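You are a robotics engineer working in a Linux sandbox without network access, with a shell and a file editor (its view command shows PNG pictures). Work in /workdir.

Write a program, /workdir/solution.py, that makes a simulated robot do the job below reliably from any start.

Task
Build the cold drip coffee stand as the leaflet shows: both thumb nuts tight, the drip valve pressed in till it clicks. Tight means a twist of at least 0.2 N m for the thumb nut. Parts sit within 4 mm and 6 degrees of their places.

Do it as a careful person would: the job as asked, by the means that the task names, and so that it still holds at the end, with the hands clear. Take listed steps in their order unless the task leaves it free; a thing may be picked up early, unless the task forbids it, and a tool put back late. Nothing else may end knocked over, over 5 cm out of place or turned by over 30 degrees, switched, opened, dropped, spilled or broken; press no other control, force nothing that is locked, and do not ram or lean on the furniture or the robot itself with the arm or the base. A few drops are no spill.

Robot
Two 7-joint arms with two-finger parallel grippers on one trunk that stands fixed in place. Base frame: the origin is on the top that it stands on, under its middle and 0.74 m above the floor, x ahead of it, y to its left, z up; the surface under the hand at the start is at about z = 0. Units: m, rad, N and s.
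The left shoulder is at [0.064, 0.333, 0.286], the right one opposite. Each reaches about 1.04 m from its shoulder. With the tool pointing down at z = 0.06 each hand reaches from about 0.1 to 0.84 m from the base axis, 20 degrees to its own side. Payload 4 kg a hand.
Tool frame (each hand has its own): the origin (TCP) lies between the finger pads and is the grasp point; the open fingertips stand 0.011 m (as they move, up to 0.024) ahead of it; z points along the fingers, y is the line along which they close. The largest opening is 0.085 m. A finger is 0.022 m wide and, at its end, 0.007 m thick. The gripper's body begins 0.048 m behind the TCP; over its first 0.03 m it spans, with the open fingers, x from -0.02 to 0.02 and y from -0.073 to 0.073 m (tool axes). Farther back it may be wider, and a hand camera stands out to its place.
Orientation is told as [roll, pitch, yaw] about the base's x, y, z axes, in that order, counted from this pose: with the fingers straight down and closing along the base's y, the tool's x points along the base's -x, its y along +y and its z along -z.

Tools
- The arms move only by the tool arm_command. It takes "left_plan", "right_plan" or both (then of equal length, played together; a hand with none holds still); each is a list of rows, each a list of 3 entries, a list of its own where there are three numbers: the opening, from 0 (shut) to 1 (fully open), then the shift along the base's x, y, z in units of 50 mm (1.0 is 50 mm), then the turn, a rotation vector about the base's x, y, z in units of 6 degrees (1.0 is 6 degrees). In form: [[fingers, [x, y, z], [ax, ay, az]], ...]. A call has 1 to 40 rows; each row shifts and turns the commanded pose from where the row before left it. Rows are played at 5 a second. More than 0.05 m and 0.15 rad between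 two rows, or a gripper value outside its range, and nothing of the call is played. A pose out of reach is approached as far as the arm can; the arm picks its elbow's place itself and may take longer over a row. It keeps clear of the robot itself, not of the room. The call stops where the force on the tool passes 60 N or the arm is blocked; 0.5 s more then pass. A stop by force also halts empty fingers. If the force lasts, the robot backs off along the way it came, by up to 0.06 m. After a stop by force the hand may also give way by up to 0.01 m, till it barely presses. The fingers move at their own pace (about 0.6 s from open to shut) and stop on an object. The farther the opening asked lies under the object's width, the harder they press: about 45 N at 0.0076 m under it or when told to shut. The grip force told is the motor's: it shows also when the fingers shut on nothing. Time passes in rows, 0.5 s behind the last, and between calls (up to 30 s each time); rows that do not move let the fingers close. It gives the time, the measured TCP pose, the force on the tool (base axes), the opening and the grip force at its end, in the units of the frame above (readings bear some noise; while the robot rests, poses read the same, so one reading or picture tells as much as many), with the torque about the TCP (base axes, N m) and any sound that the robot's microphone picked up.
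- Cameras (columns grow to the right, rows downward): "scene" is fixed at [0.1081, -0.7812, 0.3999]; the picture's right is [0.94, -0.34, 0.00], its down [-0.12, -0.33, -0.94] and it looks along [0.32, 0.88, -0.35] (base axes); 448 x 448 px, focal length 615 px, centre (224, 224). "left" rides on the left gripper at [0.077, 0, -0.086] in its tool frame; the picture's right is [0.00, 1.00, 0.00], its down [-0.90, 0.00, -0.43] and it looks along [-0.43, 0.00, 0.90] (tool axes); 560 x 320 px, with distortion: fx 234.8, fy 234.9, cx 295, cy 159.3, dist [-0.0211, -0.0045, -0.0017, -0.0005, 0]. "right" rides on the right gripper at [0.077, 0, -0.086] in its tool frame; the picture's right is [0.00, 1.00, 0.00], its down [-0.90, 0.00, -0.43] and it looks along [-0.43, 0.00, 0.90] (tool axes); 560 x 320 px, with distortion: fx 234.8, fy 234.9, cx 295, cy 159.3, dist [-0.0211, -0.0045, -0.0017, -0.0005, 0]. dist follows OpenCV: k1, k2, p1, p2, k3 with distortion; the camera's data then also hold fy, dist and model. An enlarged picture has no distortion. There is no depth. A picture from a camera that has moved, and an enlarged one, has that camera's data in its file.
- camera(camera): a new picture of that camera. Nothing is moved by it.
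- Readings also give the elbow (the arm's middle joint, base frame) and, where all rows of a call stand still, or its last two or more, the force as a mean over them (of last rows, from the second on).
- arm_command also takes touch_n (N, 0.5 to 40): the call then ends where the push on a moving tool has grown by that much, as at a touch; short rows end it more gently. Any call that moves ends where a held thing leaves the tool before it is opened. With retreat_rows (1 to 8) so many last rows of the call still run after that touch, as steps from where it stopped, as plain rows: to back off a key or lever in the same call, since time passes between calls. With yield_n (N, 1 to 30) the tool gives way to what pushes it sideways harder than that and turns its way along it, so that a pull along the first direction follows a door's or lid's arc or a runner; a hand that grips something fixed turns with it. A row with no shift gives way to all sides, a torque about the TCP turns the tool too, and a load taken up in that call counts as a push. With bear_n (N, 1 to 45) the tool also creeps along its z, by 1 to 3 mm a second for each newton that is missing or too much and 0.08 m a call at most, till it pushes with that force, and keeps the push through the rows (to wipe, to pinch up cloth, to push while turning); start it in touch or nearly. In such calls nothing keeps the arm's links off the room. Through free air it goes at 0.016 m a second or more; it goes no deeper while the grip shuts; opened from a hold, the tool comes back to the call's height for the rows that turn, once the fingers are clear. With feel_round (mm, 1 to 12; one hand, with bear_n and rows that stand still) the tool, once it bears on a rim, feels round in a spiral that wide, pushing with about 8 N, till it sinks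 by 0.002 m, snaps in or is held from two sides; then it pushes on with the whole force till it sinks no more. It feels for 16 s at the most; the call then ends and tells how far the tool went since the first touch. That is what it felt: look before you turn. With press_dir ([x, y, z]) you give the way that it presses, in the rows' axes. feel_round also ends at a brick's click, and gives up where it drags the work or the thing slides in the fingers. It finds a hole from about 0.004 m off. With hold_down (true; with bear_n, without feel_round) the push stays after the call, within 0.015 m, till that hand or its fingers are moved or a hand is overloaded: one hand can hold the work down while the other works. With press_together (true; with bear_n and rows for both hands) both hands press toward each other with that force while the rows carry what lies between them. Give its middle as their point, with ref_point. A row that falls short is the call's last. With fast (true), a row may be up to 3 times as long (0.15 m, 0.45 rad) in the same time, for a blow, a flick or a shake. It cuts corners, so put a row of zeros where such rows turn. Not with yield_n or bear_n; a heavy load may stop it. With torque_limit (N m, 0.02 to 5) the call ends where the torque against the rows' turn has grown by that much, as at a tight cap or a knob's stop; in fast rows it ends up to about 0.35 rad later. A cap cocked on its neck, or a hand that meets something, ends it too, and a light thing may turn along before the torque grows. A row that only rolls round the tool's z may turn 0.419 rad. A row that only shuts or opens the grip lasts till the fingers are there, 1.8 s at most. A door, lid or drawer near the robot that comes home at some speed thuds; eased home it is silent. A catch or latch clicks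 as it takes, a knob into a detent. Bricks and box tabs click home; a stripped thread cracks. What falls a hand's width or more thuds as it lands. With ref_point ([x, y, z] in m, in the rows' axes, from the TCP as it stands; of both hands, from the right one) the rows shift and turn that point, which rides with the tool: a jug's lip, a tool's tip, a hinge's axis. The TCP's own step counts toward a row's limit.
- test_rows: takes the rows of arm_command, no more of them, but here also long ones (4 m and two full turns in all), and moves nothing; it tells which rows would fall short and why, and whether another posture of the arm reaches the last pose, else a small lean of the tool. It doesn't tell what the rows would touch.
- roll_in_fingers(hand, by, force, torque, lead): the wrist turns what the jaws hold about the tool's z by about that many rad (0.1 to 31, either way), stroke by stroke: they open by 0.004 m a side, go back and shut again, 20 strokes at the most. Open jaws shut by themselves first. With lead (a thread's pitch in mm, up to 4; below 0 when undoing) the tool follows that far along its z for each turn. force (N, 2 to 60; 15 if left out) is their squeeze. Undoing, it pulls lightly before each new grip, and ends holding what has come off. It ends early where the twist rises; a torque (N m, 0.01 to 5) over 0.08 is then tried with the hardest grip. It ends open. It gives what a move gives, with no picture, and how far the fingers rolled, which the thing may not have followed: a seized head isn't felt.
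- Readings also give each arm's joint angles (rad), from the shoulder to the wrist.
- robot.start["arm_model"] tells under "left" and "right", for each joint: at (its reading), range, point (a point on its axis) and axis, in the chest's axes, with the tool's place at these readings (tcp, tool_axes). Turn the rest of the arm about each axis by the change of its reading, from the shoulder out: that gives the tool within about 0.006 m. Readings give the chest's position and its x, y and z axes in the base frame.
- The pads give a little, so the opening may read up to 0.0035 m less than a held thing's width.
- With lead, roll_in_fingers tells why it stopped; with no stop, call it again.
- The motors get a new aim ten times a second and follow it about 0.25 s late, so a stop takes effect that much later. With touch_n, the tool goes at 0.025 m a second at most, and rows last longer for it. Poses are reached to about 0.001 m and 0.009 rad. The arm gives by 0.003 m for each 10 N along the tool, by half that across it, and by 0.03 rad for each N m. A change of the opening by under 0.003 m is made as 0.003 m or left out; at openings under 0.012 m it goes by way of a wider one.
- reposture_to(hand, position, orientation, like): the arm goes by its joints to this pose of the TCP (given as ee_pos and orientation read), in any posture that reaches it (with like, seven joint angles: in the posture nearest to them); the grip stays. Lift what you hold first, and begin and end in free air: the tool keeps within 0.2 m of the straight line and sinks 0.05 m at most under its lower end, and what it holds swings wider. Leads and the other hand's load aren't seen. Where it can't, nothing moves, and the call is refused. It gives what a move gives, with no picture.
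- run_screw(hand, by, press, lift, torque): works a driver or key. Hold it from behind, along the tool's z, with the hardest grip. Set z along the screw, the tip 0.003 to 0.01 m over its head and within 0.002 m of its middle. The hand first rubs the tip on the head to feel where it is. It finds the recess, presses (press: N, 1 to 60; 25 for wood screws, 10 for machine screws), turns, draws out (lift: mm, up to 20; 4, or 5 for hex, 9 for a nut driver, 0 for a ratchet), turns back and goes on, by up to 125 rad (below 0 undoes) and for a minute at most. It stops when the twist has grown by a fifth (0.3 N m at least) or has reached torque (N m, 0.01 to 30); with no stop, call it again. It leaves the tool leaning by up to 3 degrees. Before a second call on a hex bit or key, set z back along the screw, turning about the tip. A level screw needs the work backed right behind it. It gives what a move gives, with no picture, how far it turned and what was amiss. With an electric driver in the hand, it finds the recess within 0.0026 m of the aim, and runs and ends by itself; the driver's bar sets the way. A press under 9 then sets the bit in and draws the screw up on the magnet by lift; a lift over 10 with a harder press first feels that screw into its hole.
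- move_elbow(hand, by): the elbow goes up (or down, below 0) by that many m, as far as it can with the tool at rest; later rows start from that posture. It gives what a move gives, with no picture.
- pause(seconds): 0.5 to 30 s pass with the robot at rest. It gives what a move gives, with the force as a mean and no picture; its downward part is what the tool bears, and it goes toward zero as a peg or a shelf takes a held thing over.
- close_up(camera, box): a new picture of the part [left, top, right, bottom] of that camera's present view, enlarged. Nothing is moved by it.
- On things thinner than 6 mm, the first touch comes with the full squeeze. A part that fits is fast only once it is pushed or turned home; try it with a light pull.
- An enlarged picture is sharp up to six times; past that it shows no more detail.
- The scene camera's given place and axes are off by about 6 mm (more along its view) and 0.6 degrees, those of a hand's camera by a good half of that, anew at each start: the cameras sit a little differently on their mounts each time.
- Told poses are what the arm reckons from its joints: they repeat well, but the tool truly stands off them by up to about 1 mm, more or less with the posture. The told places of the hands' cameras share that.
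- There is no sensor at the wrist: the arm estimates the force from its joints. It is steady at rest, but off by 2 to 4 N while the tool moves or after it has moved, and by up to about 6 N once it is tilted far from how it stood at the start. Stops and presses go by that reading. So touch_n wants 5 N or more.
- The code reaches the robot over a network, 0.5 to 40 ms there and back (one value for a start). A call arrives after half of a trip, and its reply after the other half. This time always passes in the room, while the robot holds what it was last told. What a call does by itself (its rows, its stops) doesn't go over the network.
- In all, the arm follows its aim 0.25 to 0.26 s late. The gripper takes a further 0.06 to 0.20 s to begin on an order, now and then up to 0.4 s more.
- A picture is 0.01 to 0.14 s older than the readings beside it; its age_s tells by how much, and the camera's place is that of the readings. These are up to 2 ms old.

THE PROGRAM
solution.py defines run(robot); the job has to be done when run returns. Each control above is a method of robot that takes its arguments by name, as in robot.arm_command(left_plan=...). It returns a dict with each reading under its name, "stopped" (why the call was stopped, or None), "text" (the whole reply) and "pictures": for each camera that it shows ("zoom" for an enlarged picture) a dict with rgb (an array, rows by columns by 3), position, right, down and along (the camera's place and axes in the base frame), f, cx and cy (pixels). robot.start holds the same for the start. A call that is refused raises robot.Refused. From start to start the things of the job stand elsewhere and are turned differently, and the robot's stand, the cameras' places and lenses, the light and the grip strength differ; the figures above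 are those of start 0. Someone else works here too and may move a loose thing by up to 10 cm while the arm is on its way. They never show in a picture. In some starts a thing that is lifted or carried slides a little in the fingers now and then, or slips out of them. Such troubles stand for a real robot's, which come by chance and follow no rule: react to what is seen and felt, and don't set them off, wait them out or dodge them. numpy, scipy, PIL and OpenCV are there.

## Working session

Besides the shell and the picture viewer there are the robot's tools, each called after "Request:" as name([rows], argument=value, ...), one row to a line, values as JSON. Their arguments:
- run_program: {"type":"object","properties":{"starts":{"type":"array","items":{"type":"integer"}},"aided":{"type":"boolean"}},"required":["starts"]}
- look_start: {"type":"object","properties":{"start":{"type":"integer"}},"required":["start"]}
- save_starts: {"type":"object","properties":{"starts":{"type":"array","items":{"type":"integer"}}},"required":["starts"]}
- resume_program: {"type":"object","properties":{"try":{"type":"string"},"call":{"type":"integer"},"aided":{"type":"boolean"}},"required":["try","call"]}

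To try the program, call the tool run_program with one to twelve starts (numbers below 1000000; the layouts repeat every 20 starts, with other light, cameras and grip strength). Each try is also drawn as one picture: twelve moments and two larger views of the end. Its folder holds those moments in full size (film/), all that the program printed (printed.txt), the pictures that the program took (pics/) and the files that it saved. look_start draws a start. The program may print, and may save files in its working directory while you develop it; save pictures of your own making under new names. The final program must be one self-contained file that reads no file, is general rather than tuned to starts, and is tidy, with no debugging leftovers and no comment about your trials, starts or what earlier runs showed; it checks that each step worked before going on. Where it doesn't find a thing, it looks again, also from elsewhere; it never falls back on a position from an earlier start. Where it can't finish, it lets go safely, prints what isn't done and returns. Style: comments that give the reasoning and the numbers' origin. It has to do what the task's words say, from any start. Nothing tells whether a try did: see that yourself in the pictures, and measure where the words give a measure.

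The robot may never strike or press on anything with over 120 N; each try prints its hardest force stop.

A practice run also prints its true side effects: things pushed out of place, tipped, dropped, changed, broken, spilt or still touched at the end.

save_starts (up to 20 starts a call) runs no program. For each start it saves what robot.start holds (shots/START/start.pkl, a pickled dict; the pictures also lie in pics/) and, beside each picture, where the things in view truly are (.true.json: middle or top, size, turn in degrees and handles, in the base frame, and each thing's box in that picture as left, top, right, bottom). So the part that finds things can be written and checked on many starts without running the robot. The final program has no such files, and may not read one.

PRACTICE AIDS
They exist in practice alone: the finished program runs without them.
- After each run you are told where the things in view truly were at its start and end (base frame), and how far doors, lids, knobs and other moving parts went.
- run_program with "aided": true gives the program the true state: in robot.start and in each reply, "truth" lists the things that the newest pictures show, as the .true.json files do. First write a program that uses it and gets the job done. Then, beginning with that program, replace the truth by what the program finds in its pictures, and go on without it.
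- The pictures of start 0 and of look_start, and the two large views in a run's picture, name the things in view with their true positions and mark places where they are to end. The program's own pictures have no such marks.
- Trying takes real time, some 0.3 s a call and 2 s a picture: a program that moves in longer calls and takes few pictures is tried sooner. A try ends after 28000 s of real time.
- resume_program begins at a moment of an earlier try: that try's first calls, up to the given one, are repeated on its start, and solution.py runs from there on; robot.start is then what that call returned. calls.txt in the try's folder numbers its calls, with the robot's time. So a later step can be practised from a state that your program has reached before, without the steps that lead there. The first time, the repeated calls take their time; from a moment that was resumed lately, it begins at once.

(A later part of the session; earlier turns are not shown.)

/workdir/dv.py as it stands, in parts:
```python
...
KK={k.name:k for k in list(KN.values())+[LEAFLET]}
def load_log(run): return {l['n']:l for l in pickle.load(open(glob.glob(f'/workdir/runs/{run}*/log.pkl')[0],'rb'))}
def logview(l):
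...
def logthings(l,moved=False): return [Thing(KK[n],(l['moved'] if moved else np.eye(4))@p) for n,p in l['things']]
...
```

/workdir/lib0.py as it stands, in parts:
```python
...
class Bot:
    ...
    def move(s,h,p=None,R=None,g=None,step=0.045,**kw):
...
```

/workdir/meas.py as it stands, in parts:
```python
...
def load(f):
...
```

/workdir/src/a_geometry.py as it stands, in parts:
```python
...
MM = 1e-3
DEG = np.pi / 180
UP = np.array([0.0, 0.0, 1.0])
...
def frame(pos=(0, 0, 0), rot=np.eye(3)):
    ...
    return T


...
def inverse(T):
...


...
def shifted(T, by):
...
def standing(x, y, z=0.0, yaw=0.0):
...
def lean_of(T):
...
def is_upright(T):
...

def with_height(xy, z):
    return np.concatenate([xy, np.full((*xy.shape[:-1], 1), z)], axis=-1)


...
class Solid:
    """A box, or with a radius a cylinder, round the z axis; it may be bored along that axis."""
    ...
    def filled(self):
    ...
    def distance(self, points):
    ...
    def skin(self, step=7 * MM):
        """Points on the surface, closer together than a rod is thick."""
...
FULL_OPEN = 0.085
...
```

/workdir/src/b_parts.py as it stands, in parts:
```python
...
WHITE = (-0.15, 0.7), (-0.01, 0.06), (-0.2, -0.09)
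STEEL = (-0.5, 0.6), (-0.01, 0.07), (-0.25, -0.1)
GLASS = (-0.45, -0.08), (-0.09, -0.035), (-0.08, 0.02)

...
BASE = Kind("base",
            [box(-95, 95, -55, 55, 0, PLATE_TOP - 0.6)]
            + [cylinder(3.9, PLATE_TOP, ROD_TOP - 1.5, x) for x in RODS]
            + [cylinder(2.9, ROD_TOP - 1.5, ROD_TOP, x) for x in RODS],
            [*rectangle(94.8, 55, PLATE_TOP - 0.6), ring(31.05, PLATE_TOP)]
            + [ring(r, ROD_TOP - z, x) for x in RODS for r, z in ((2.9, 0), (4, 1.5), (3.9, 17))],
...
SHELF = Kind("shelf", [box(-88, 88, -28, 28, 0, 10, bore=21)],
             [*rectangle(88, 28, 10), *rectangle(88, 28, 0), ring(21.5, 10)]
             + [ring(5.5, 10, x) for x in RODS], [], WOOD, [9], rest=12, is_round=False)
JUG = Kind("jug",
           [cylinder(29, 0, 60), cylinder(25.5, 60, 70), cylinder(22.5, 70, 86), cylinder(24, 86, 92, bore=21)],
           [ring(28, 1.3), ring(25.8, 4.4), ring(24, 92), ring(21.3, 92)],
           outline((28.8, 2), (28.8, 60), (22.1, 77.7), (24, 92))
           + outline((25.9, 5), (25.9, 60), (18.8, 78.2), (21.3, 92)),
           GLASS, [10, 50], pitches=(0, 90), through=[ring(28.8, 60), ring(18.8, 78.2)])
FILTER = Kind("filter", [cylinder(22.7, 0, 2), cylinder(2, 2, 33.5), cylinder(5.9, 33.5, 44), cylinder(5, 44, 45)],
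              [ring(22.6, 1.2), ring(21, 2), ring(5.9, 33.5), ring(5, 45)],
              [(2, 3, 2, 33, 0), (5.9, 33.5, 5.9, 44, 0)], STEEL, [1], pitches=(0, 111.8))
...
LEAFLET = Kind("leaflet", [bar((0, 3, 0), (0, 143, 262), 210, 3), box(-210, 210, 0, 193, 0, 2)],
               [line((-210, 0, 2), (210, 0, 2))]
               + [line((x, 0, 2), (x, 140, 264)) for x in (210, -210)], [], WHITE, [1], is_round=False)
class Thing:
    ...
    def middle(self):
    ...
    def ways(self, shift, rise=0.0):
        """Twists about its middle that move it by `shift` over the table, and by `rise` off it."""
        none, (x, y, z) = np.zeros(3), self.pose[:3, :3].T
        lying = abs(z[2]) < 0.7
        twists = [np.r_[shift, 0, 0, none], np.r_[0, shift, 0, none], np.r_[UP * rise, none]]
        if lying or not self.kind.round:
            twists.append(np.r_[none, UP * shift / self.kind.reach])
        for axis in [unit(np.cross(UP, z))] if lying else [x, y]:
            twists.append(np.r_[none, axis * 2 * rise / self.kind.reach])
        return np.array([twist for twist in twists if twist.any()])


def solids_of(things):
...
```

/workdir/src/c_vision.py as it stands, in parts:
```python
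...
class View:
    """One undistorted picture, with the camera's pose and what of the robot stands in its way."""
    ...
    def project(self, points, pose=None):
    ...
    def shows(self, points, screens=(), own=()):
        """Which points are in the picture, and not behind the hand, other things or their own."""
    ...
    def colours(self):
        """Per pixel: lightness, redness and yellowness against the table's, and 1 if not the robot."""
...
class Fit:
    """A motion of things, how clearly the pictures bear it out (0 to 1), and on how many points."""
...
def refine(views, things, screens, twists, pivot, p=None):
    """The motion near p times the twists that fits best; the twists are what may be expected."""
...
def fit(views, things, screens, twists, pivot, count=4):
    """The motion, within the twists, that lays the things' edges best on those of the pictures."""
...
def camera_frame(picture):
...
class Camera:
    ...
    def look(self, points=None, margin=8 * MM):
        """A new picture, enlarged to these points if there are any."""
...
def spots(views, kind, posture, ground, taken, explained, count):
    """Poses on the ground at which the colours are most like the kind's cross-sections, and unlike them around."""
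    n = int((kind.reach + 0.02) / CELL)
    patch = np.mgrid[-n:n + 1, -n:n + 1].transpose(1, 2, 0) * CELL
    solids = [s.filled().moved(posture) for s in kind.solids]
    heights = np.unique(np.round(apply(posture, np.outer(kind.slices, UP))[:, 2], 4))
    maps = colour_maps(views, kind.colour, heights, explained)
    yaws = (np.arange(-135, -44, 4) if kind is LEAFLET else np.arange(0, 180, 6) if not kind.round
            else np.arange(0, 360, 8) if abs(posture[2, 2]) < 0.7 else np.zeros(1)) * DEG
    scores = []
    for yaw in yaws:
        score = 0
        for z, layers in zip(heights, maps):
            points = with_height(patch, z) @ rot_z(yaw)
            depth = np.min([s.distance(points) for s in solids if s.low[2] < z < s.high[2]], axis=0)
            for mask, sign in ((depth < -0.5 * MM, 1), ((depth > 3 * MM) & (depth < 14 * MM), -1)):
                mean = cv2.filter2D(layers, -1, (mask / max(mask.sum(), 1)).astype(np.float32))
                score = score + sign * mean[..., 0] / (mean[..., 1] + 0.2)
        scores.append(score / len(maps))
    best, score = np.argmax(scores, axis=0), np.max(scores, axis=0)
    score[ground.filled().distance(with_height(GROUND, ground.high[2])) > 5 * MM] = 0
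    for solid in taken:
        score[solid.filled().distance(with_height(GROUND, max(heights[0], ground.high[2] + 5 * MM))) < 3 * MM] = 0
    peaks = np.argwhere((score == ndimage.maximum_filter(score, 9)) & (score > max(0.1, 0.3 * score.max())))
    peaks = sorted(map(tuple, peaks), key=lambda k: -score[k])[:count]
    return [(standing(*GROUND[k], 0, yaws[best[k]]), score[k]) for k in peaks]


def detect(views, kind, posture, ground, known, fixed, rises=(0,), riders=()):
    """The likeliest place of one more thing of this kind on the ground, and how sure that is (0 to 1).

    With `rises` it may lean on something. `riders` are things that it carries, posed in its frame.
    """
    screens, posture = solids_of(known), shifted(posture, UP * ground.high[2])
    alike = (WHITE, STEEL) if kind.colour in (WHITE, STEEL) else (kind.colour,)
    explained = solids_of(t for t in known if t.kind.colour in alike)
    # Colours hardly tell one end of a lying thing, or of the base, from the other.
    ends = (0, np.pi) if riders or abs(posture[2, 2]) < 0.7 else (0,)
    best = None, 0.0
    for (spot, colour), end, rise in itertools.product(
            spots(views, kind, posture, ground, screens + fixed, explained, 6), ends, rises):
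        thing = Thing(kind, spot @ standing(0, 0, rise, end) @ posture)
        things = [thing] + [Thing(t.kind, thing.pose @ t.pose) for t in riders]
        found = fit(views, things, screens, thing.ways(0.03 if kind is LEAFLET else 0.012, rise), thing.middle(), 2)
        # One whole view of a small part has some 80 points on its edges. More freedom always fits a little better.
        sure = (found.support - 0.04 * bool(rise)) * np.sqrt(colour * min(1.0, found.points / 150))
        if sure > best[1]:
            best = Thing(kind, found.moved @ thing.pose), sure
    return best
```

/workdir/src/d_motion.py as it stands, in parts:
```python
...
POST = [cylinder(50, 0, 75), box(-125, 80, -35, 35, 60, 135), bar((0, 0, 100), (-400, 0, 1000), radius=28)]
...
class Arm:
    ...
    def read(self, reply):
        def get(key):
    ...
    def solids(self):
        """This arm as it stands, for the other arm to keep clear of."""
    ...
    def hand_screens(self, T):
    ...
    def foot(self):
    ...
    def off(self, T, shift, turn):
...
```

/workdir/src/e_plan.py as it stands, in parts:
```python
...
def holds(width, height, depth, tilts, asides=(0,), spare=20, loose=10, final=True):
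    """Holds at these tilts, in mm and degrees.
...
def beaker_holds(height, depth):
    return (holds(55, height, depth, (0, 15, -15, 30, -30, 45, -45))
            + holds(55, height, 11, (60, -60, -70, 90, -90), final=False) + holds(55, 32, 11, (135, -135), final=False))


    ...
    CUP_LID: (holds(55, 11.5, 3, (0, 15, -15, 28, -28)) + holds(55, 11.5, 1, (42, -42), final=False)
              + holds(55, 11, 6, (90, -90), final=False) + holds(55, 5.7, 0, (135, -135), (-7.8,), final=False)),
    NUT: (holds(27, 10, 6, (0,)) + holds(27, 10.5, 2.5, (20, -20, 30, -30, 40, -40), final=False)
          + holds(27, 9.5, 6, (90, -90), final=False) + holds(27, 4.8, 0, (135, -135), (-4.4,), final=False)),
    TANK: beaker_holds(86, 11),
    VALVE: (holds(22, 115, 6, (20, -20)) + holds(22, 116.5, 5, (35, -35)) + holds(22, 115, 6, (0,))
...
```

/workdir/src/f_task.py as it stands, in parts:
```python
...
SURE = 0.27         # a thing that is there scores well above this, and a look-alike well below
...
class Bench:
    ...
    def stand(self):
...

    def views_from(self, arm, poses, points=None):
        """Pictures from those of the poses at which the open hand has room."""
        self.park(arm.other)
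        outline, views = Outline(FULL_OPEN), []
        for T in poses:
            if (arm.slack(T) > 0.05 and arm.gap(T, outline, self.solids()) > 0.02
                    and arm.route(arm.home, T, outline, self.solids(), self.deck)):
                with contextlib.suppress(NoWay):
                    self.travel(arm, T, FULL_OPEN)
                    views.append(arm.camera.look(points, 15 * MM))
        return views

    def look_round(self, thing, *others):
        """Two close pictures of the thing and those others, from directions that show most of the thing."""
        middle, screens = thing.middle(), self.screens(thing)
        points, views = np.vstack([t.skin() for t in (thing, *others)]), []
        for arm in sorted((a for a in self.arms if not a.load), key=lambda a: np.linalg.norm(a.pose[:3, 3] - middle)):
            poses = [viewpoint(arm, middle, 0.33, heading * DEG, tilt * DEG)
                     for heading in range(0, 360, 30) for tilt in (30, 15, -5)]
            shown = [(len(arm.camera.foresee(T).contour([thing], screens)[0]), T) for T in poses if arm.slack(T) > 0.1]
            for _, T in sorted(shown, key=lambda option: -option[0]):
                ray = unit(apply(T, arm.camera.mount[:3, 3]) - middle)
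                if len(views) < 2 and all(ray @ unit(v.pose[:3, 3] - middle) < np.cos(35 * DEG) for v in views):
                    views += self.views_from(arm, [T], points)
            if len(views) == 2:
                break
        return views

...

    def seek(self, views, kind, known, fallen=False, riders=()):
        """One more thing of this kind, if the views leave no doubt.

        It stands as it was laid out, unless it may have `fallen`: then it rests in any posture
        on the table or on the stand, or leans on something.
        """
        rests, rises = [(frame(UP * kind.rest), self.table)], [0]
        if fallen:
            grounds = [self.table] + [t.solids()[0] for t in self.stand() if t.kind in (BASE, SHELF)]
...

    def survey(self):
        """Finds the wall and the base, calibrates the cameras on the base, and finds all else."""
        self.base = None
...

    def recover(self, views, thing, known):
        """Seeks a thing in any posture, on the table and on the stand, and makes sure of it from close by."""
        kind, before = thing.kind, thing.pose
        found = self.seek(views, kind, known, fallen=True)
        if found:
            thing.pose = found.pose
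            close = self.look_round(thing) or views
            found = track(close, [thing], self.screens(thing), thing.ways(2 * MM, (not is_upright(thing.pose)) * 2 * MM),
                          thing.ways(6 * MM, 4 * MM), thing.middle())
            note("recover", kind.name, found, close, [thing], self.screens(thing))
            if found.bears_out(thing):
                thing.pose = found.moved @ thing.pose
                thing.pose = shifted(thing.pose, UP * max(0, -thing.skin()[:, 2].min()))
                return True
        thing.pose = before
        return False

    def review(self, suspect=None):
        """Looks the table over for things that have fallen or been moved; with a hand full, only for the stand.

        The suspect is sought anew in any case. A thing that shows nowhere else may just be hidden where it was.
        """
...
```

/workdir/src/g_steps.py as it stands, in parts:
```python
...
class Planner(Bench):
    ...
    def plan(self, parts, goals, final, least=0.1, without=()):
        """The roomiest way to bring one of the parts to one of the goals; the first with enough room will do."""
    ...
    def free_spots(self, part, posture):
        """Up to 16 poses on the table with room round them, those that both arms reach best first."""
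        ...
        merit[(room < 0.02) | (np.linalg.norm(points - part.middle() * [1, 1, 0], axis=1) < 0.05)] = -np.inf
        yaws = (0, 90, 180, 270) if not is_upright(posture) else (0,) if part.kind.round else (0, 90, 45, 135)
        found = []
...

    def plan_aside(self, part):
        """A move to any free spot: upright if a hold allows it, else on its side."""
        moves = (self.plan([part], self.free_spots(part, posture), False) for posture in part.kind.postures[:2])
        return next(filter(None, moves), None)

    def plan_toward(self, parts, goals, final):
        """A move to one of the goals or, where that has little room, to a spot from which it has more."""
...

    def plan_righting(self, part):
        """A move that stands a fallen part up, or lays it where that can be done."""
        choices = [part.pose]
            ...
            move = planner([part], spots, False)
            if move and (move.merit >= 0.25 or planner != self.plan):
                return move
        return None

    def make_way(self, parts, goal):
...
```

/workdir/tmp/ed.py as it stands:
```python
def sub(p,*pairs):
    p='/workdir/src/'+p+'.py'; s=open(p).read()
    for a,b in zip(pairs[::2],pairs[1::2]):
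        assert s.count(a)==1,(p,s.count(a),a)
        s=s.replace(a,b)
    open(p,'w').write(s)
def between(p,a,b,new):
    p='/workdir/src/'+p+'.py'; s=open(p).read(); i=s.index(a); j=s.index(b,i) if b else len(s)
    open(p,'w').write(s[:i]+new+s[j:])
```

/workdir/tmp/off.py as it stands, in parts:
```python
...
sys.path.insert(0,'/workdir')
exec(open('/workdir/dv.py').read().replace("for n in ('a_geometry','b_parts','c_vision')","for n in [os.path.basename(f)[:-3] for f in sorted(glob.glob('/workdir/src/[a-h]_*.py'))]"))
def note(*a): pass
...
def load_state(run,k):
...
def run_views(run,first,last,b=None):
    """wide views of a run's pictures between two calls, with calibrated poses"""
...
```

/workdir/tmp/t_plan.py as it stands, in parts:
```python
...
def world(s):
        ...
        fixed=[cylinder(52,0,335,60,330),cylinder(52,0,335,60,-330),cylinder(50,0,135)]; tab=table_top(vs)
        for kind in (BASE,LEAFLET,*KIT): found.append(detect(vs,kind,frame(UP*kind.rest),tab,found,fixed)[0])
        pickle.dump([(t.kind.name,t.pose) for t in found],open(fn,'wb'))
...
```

View /workdir/tmp/m.png

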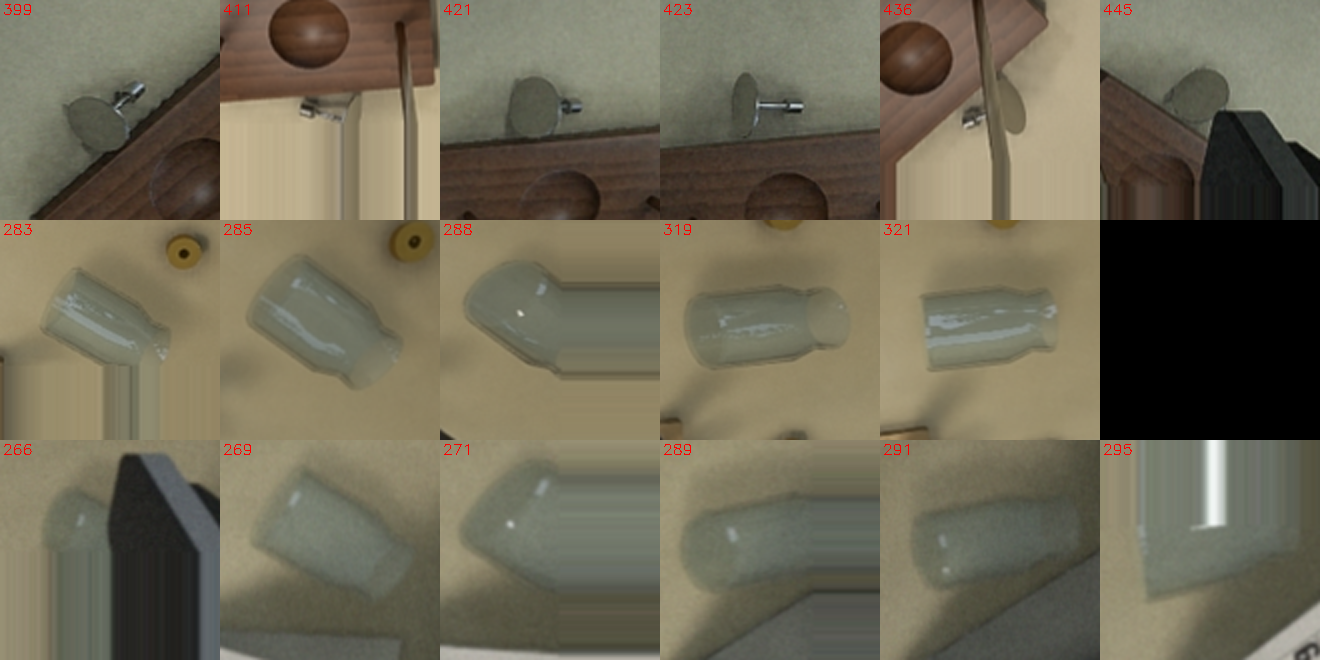

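```bash
cd /workdir && cat > tmp/t_rec.py <<'EOF'
exec(open('/workdir/tmp/off.py').read())
def review_views(run,k):
    """groups of views taken after state k: (n, view, is_wide)"""
    b=load_state(run,k); out=[]
    for n,p in run_views(run,0,9999):
        cam=camera_frame(p); wide=abs(p['f']-318)<25 and p['rgb'].shape[1]>500
        arm=b.arms[0 if cam[1,3]>0.02 else 1]
        tool=cam@inverse(arm.camera.mount); arm.pose=tool; arm.width=FULL_OPEN
        out.append((n,View(p,cam@arm.camera.error,arm.hand_screens(tool)+[a.foot() for a in b.arms]+POST),p['f']))
    return b,out
if __name__=='__main__':
  for run,k,tgt,yaw in (('032_start64',100,(561,416,29),0),('032_start65',102,(597,244,29),0),('032_start59',102,(327,-158,29),0),('032_start77',100,(322,142,29),0)):
    b,vs=review_views(run,k); vals=[]
    for n,v,f in (vs[-24:] if run[-2:] in('64','65') else vs[20:]):
        c=np.array([tgt])*MM
        if v.shows(c)[0] and f<400:
            uv=v.project(c)[0].round().astype(int)
            vals.append([n]+[np.median(m[uv[1]-8:uv[1]+8,uv[0]-8:uv[0]+8]) for m in v.colours[0]])
    print(run); print(np.array(vals).round(2)[:9])
EOF
python3 tmp/t_rec.py; grep -h "recover\|detect" runs/032_start*/notes.txt | grep -A1 "detect" | grep "recover" | cut -c1-60 | sort -k3 | awk '{print $3,$4,$5,$6,$7,$8}' | tr '\n' ';'
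```

```text
032_start64
[[283.    -0.05  -0.06  -0.13]
 [285.    -0.15  -0.06  -0.1 ]
 [288.    -0.16  -0.05  -0.1 ]
 [319.    -0.04  -0.06  -0.12]
 [321.    -0.07  -0.05  -0.14]]
032_start65
[[269.    -0.07  -0.07  -0.1 ]
 [271.    -0.15  -0.06  -0.08]
 [289.    -0.13  -0.06  -0.12]
 [291.    -0.08  -0.06  -0.12]
 [295.      nan    nan    nan]
 [308.     0.02   0.01  -0.06]
 [319.    -0.08  -0.06  -0.11]]
032_start59
[[118.    -0.06   0.    -0.01]
 [120.     0.01  -0.     0.01]
 [140.    -1.87   0.05  -0.17]
 [143.    -1.58   0.    -0.09]
 [174.    -0.06   0.    -0.01]
 [176.     0.    -0.     0.01]
 [202.    -0.04  -0.    -0.02]
 [229.    -0.07  -0.08  -0.05]
 [232.    -0.12  -0.09  -0.04]]
032_start77
[[ 86.     0.17   0.04   0.02]
 [ 99.     0.03  -0.05  -0.08]
 [103.    -0.05  -0.06  -0.06]
 [130.     0.11  -0.01   0.02]
 [143.     0.02  -0.05  -0.08]
 [146.    -0.04  -0.06  -0.06]
 [175.     0.07  -0.01   0.01]
 [231.     0.23   0.01  -0.05]
 [234.     0.14   0.    -0.02]]
cup lid: sup 0.72 n 331;cup lid: sup 0.75 n 272;cup lid: sup 0.82 n 272;drip valve: sup 0.59 n 232;drip valve: sup 0.75 n 236;drip valve: sup 0.82 n 235;filter: sup 0.30 n 201 shift;filter: sup 0.56 n 303 shift;filter: sup 0.64 n 276 shift;filter: sup 0.68 n 303 shift;filter: sup 0.70 n 303 shift;filter: sup 0.72 n 304 shift;filter: sup 0.73 n 304 shift;grounds cup: sup 0.58 n 414;grounds cup: sup 0.61 n 425;grounds cup: sup 0.66 n 346;grounds cup: sup 0.67 n 424;grounds cup: sup 0.74 n 459;jug: sup 0.43 n 738 shift;jug: sup 0.43 n 738 shift;jug: sup 0.44 n 738 shift;jug: sup 0.55 n 744 shift;long sleeve: sup 0.77 n 248;long sleeve: sup 0.83 n 248;long sleeve: sup 0.85 n 248;long sleeve: sup 0.86 n 248;shelf: sup 0.71 n 528 shift;shelf: sup 0.77 n 528 shift;short sleeve: sup 0.78 n 200;short sleeve: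 sup 0.79 n 200;short sleeve: sup 0.79 n 200;short sleeve: sup 0.86 n 198;short sleeve: sup 0.87 n 200;short sleeve: sup 0.89 n 200;short sleeve: sup 0.89 n 200;short sleeve: sup 0.89 n 200;thumb nut: sup 0.67 n 180;thumb nut: sup 0.80 n 173;thumb nut: sup 0.81 n 168;
numpy/_core/fromnumeric.py:3860: RuntimeWarning: Mean of empty slice.
  return _methods._mean(a, axis=axis, dtype=dtype,
numpy/_core/_methods.py:144: RuntimeWarning: invalid value encountered in divide
  ret = ret.dtype.type(ret / rcount)
```

```bash
cd /workdir && python3 - <<'EOF'
exec(open('/workdir/tmp/ed.py').read())
sub('b_parts','GLASS = (-0.45, -0.08), (-0.09, -0.035), (-0.08, 0.02)','GLASS = (-0.45, 0.03), (-0.09, -0.04), (-0.14, 0.02)')
between('c_vision','def detect(',None,'''def detect(views, kind, posture, ground, known, fixed, riders=()):
    """Where one more thing of this kind may rest on the ground: pairs of how sure (0 to 1) and the thing.

    `riders` are things that it carries, posed in its frame.
    """
    screens, posture = solids_of(known), shifted(posture, UP * ground.high[2])
    alike = (WHITE, STEEL) if kind.colour in (WHITE, STEEL) else (kind.colour,)
    explained = solids_of(t for t in known if t.kind.colour in alike)
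    # Colours hardly tell one end of a lying thing, or of the base, from the other.
    ends = (0, np.pi) if riders or is_lying(posture) else (0,)
    sightings = []
    for (spot, colour), end in itertools.product(spots(views, kind, posture, ground, screens + fixed, explained, 6), ends):
        thing = Thing(kind, spot @ standing(0, 0, 0, end) @ posture)
        things = [thing] + [Thing(t.kind, thing.pose @ t.pose) for t in riders]
        found = fit(views, things, screens, thing.ways(0.03 if kind is LEAFLET else 0.012), thing.middle(), 2)
        # One whole view of a small part has some 80 points on its edges.
        sure = found.support * np.sqrt(colour * min(1.0, found.points / 150))
        sightings.append((sure, Thing(kind, found.moved @ thing.pose)))
    return sightings


def examine(views, kind, rests, near, screens):
    """The pose near this point, in any of the rests or leaning on something, that close views bear out; or None."""
    best, most = None, 0.36 if kind.clear else 0.52     # the best of many wrong poses reaches a little less
    for (posture, ground), rise in itertools.product(rests, (0, 0.2 * kind.reach)):
        if ground.filled().distance(np.r_[near[:2], ground.high[2]]) > 15 * MM:
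            continue
        for yaw in range(0, 360, 24) if is_lying(posture) else (0,) if kind.round else range(0, 180, 15):
            thing = Thing(kind, standing(*near[:2], ground.high[2] + rise, yaw * DEG) @ posture)
            found = fit(views, [thing], screens, thing.ways(15 * MM, rise), thing.middle(), 1)
            support = found.support - 0.08 * bool(rise)     # more freedom always fits a little better
            if support > most and found.points > 50:
                best, most = found.moved @ thing.pose, support
    return best
''')
sub('c_vision','if abs(posture[2, 2]) < 0.7 else','if is_lying(posture) else')
sub('a_geometry','''def with_height(''','''def is_lying(T):
    return abs(T[2, 2]) < 0.7


def with_height(''')
sub('b_parts','lying = abs(z[2]) < 0.7','lying = is_lying(self.pose)')
between('f_task','    def seek(self','    def survey(','''    def sightings(self, views, kind, rests, known, riders=()):
        """Where one more thing of this kind may be, the likeliest first. A rest is a posture and the ground under it."""
        fixed = [arm.foot() for arm in self.arms] + self.room
        found = [pair for rest in rests for pair in detect(views, kind, *rest, known, fixed, riders)]
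        return sorted(found, key=lambda pair: -pair[0])

    def seek(self, views, kind, known, riders=()):
        """One more thing of this kind that stands as it was laid out, if the views leave no doubt."""
        found = self.sightings(views, kind, [(frame(UP * kind.rest), self.table)], known, riders)
        note("detect", kind.name, [(round(s, 2), (t.middle() / MM).round().tolist()) for s, t in found[:2]])
        return next((thing for sure, thing in found if sure > SURE), None)

''')
between('f_task','    def recover(','    def review(','''    def recover(self, views, thing, known):
        """Seeks a thing in any posture, on the table and on the stand, and looks closely at the likeliest places."""
        kind, before, tried = thing.kind, thing.pose, []
        grounds = [self.table] + [t.solids()[0] for t in self.stand() if t.kind in (BASE, SHELF)]
        rests = [(frame(UP * kind.rest), self.table)] * bool(kind.rest) + list(itertools.product(kind.postures, grounds))
        for sure, hint in self.sightings(views, kind, rests, known):
            near = hint.middle()
            if sure > SURE / 3 and len(tried) < 3 and all(np.linalg.norm(near - other) > 0.04 for other in tried):
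                tried.append(near)
                thing.pose = hint.pose
                close = self.look_round(thing, margin=30 * MM) or views
                pose = examine(close, kind, rests, near, solids_of(known))
                note("hint", kind.name, sure, near / MM, lean_of(hint.pose) / DEG, pose is not None and lean_of(pose) / DEG)
                note("recover", kind.name, Fit(np.eye(4)) if pose is None else refine(close, [Thing(kind, pose)], solids_of(known), thing.ways(0.1 * MM), near), close, [Thing(kind, hint.pose if pose is None else pose)], solids_of(known))
                if pose is not None:
                    thing.pose = shifted(pose, UP * max(0, -Thing(kind, pose).skin()[:, 2].min()))
                    return True
        thing.pose = before
        return False

''')
sub('f_task','def views_from(self, arm, poses, points=None):','def views_from(self, arm, poses, points=None, margin=15 * MM):',
'arm.camera.look(points, 15 * MM))\n        return views\n\n    def look_round(self, thing, *others):','arm.camera.look(points, margin))\n        return views\n\n    def look_round(self, thing, *others, margin=15 * MM):',
'self.views_from(arm, [T], points)','self.views_from(arm, [T], points, margin)')
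sub('e_plan','holds(55, 32, 11, (135, -135), final=False))','holds(55, 32, 11, (135, -135, 180), final=False))',
'holds(55, 5.7, 0, (135, -135), (-7.8,), final=False)),','holds(55, 5.7, 0, (135, -135), (-7.8,), final=False)\n              + holds(55, 11, 2, (180,), final=False)),',
'holds(27, 4.8, 0, (135, -135), (-4.4,), final=False)),','holds(27, 4.8, 0, (135, -135), (-4.4,), final=False)\n          + holds(27, 9.5, 2.5, (180,), final=False)),')
between('g_steps','    def plan_aside(','    def plan_toward(','''    def plan_aside(self, part):
        """A move to any free spot: upright if a hold allows it, else on its side, else upside down."""
        moves = (self.plan([part], self.free_spots(part, posture), False) for posture in part.kind.postures)
        return next(filter(None, moves), None)

''')
sub('g_steps','''            if move and (move.merit >= 0.25 or planner != self.plan):
                return move
        return None
''','''            if move and (move.merit >= 0.25 or planner != self.plan):
                return move
        return self.plan_aside(part)
''','''        """A move that stands a fallen part up, or lays it where that can be done."""''','''        """A move that stands a fallen part up, or lays it where that can be done, or at least elsewhere."""''',
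'if not is_upright(posture) else','if is_lying(posture) else')
EOF
sed -i 's/found.append(detect(vs,kind,frame(UP\*kind.rest),tab,found,fixed)\[0\])/found.append(max(detect(vs,kind,frame(UP*kind.rest),tab,found,fixed),key=lambda p:p[0])[1])/' tmp/t_plan.py
cat > tmp/t_rec2.py <<'EOF'
exec(open('/workdir/tmp/t_rec.py').read().split("if __name__")[0])
for run,k,kind,tgt,lo,hi in (('032_start64',100,JUG,(561,416,29),283,321),('032_start65',102,JUG,(597,244,29),257,300),('032_start63',102,FILTER,(211,-93,14),399,440)):
    b,vs=review_views(run,k); vs=[(n,v) for n,v,f in vs if f<400]
    vs=[v for n,v in (vs[-24:-16] if run[-2:]!='64' else [x for x in vs if 270<x[0]<305][:8])]
    part=[t for t in b.loose if t.kind is kind][0]; known=[t for t in b.things() if t is not part]
    grounds=[b.table]+[t.solids()[0] for t in b.stand()]
    t0=time.time(); S=b.sightings(vs,kind,list(itertools.product(kind.postures,grounds)),known)
    print(run,len(vs),f'{time.time()-t0:.0f}s',[(round(s,2),(t.middle()/MM).round().tolist(),round(lean_of(t.pose)/DEG)) for s,t in S[:6]])
EOF
python3 tmp/t_rec2.py
cat > tmp/t_rec3.py <<'EOF'
exec(open('/workdir/tmp/off.py').read())
names={'long sleeve':'long sleeve','short sleeve':'short sleeve','shelf':'stand shelf','jug':'coffee jug','filter':'steel filter'}
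rng=np.random.default_rng(0)
for run in sys.argv[1:]:
    L=[l for l in load_log(run).values() if l['tag']=='recover']; b=load_state(run,100)
    for l1,l2 in zip(L[::2],L[1::2]):
        th=logthings(l1,True)[0]; kind=th.kind; vs=[logview(l1),logview(l2)]; scr=[Solid(*s) for s in l1['screens']]
        t=min([x for x in l2['truth']['last']+l1['truth']['last'] if x['name']==names.get(kind.name,kind.name)],key=lambda x:np.linalg.norm(x['centre']-th.middle()))
        rests=[(frame(UP*kind.rest),b.table)]*bool(kind.rest)+list(itertools.product(kind.postures,[b.table,b.base.solids()[0]]))
        t0=time.time(); P=examine(vs,kind,rests,th.middle()+np.r_[rng.normal(0,4*MM,2),0],scr)
        txt='None' if P is None else f"{((Thing(kind,P).middle()-t['centre'])/MM).round(1)} {lean_of(P)/DEG:.0f} sup {refine(vs,[Thing(kind,P)],scr,th.ways(0.1*MM),th.middle()).support:.2f}"
        print(run[-2:],kind.name,t['tilt'],'->',txt,f'{time.time()-t0:.0f}s',flush=True)
EOF
(python3 tmp/t_rec3.py 032_start58 032_start59 032_start60 032_start61 032_start62 > tmp/pa.txt 2>&1 &); timeout 500 python3 tmp/t_rec3.py 032_start63 032_start64 032_start66 032_start67 032_start68 032_start77; cat tmp/pa.txt
```

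```text
032_start64 8 9s [(np.float64(0.28), [560.0, 415.0, 29.0], 90), (np.float64(0.24), [559.0, 413.0, 29.0], 90), (np.float64(0.17), [42.0, 40.0, 29.0], 90), (np.float64(0.15), [51.0, 35.0, 46.0], 0), (np.float64(0.13), [37.0, 37.0, 29.0], 90), (np.float64(0.13), [538.0, 413.0, 46.0], 0)]
032_start65 8 8s [(np.float64(0.2), [600.0, 247.0, 29.0], 90), (np.float64(0.19), [57.0, 37.0, 29.0], 90), (np.float64(0.18), [60.0, 39.0, 29.0], 90), (np.float64(0.17), [66.0, 31.0, 46.0], 0), (np.float64(0.15), [599.0, 248.0, 29.0], 90), (np.float64(0.14), [646.0, 154.0, 46.0], 0)]
032_start63 8 8s [(np.float64(0.21), [214.0, -85.0, 35.0], 112), (np.float64(0.18), [208.0, -63.0, 35.0], 112), (np.float64(0.17), [217.0, -50.0, 35.0], 112), (np.float64(0.17), [118.0, -494.0, 13.0], 112), (np.float64(0.16), [209.0, -63.0, 35.0], 112), (np.float64(0.15), [118.0, -497.0, 13.0], 112)]
63 cup lid 180 -> [1.4 0.9 0.1] 179 sup 0.72 6s
63 cup lid 0 -> [ 1.   0.7 -0.5] 0 sup 0.82 6s
63 short sleeve 90 -> [1.4 0.4 0.5] 90 sup 0.79 4s
63 filter 112 -> [ 0.   1.1 -0.5] 112 sup 0.76 5s
64 jug 0 -> [ 0.1 -0.   0. ] 0 sup 0.55 6s
64 drip valve 101 -> [  0.1   1.5 -14.1] 86 sup 0.53 4s
66 drip valve 86 -> [-0.3  0.4 -0.1] 86 sup 0.83 4s
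66 short sleeve 0 -> [-0.1  0.7 -0.5] 0 sup 0.89 3s
66 long sleeve 90 -> [-0.1  0.4  0.5] 90 sup 0.85 5s
66 short sleeve 90 -> [-0.8  0.5  0.5] 90 sup 0.89 4s
67 long sleeve 0 -> [ 0.3 -0.4  0. ] 0 sup 0.83 5s
67 filter 0 -> [-0.  -1.  -0.5] 0 sup 0.72 5s
67 filter 0 -> [ 0.4 -0.6 -0.5] 0 sup 0.70 4s
67 cup lid 0 -> [-0.8 -0.6  1. ] 1 sup 0.75 7s
68 filter 0 -> [ 0.8 -0.6 -0.5] 0 sup 0.57 6s
68 drip valve 74 -> [ -3.6   9.3 -12.1] 86 sup 0.74 4s
68 grounds cup 0 -> [ 0.4 -1.5  0. ] 0 sup 0.67 5s
77 jug 90 -> None 6s
77 jug 90 -> None 6s
77 filter 0 -> [-0.9  0.6  2.1] 1 sup 0.68 5s
77 thumb nut 0 -> [-0.9 -0.9  2. ] 2 sup 0.80 4s
58 short sleeve 0 -> [-0.2  1.  -0.5] 0 sup 0.89 3s
58 grounds cup 90 -> [-0.5 -0.3 -0.6] 90 sup 0.59 5s
58 grounds cup 90 -> [ 0.4 -0.2 -0.6] 90 sup 0.74 5s
58 shelf 0 -> [ 1.1 -0.3  0. ] 0 sup 0.77 10s
59 short sleeve 0 -> [-0.5  0.6 -0.5] 0 sup 0.87 3s
59 short sleeve 90 -> [0.2 0.1 0.5] 90 sup 0.86 4s
59 long sleeve 0 -> [-0.3  0.4  0. ] 0 sup 0.86 5s
59 jug 90 -> [-0.2  0.   0. ] 90 sup 0.44 6s
60 grounds cup 180 -> [ 0.9 -1.1 -0.6] 180 sup 0.69 10s
60 thumb nut 180 -> [ 0.8 -1.8 -2.9] 2 sup 0.75 4s
60 shelf 0 -> [ 0.6 -3.5  4. ] 2 sup 0.64 10s
61 filter 0 -> [ 0.7  0.8 -0.5] 0 sup 0.73 5s
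61 grounds cup 0 -> [0.3 0.1 0. ] 0 sup 0.61 5s
61 short sleeve 90 -> [-0.  -0.5  0.5] 90 sup 0.76 4s
62 long sleeve 0 -> [-0.1  0.6  0. ] 0 sup 0.76 5s
62 filter 0 -> [ 0.6  0.6 -0.5] 0 sup 0.64 5s
62 short sleeve 0 -> [-0.7 -0.2 -0.5] 0 sup 0.79 4s
```

```bash
cd /workdir && cat > tmp/t_cal.py <<'EOF'
exec(open('/workdir/tmp/off.py').read())
names={'long sleeve':'long sleeve','short sleeve':'short sleeve','shelf':'stand shelf','jug':'coffee jug','filter':'steel filter','base':'stand base'}
for run in sorted(sum((glob.glob(f'/workdir/runs/{r}*') for r in sys.argv[1:]),[])):
    fn=[f for f in (run+'/state100.pkl',run+'/state0.pkl') if os.path.exists(f)]
    if not fn: continue
    st=pickle.load(open(fn[0],'rb')); TL=pickle.load(open(run+'/truths.pkl','rb'))
    T=[x for c,t,tr in TL if c<=st['calls'] for x in tr]; E={'L':[],'R':[]}
    for n,p in [st['base']]+st['loose']:
        c=Thing(KK[n],p).middle(); ts=[x for x in T if x['name']==names.get(n,n)]
        if ts:
            d=min(((c-x['centre'])[:2] for x in ts),key=np.linalg.norm)/MM
            if n=='base': B=d
            else: E['L' if c[1]>0.02 else 'R'].append(d)
    print(run[-11:],'base',B.round(1),*[f'{k} mean {np.mean(v,0).round(1)} max {np.linalg.norm(v,axis=1).max():.1f}' for k,v in E.items()],'|',*[f'{(a[2][:3,3]/MM).round(1)}' for a in st['arms']])
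EOF
python3 tmp/t_cal.py 031 032; grep -c "would meet" runs/032*/notes.txt | tr '\n' ' '
```

```text
031_start52 base [-0.3 -0. ] L mean [-0.5 -0.1] max 1.4 R mean [ 0.7 -0.6] max 1.7 | [-2.3 -4.3 -1. ] [ 2.2 -0.7  3.2]
031_start53 base [-0.7  0.1] L mean [-2.   0.4] max 3.0 R mean [-0.3  0.2] max 0.7 | [  1.1   2.1 -11.3] [-4.3  0.7  4.2]
031_start54 base [0.1 0.3] L mean [0.2 0.2] max 1.2 R mean [1.2 0.2] max 1.7 | [ 0.1  0.7 -1.7] [0.4 0.1 7.8]
031_start55 base [-1.   0.6] L mean [-1.4  0.6] max 2.8 R mean [-0.  -0.4] max 0.9 | [ 0.4 -4.8 12.4] [ 1.  -1.9  6.4]
031_start56 base [-0.5  0.4] L mean [-0.6  0.2] max 1.1 R mean [ 1.4 -0.7] max 3.9 | [ 1.6 -3.4  2. ] [ 0.1 -0.1  1.3]
032_start58 base [-1.2 -0.2] L mean [-2.  -0.4] max 2.8 R mean [ 0.1 -0. ] max 1.2 | [-0.1 -0.8  0.4] [ 0.3  2.3 -3.5]
032_start59 base [-0.1  0.5] L mean [-0.2  0.9] max 1.7 R mean [ 0.6 -0.1] max 1.5 | [-2.1 -0.2  1.2] [-0.4  1.  -6. ]
032_start60 base [-0.1 -0.6] L mean [-0.1  0.2] max 1.1 R mean [ 0.2 -2. ] max 2.6 | [0.8 1.  9.9] [ 0.1 -0.2  8.8]
032_start61 base [-0.4  0.1] L mean [0.  0.7] max 1.0 R mean [ 0.9 -0.2] max 1.8 | [-0.3 -3.2 -0.7] [1.3 0.6 6.8]
032_start62 base [ 1.7 -0.2] L mean [1.1 0.4] max 2.1 R mean [ 0.4 -0.5] max 1.8 | [-1.2  1.8  1. ] [-2.7 -4.   2.9]
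032_start63 base [ 0.6 -0.5] L mean [1.1 0.5] max 2.1 R mean [ 1.6 -0.2] max 2.5 | [ 1.5 -0.9  5.2] [-1.3 -0.2  6.1]
032_start64 base [0.1 0.3] L mean [-0.2  0.4] max 1.2 R mean [ 0.1 -0.2] max 0.9 | [ 1.3  1.4 -1.5] [-2.  -2.4 -1.5]
032_start65 base [0.5 0.2] L mean [0.3 0.3] max 1.1 R mean [ 0.6 -0.4] max 1.4 | [1.6 3.  3.7] [-2.1  0.1 -0.5]
032_start66 base [-0.5  0.3] L mean [-0.7  0.3] max 1.6 R mean [0.4 0.4] max 2.2 | [ 0.  -0.4 -8.3] [ 0.6 -0.  -2.8]
032_start67 base [-0.3  0.4] L mean [-0.4  0.2] max 1.0 R mean [ 0.4 -1.1] max 2.2 | [0.9 4.9 2.2] [-1.1 -0.3 -1.9]
032_start68 base [-0.1 -0.5] L mean [-1.  -0.3] max 1.4 R mean [ 0.6 -1.7] max 3.0 | [ 1.7  5.9 -0.4] [-0.3  0.2  2.7]
032_start77 base [-0.4  0.3] L mean [-0.9  0. ] max 1.8 R mean [-0.7  0.6] max 3.0 | [-1.9  0.7  4.6] [ 2.6 -4.8  6.3]
runs/032_start58/notes.txt:0 runs/032_start59/notes.txt:0 runs/032_start60/notes.txt:0 runs/032_start61/notes.txt:0 runs/032_start62/notes.txt:0 runs/032_start63/notes.txt:0 runs/032_start64/notes.txt:0 runs/032_start65/notes.txt:0 runs/032_start66/notes.txt:0 runs/032_start67/notes.txt:0 runs/032_start68/notes.txt:0 runs/032_start77/notes.txt:0 
```

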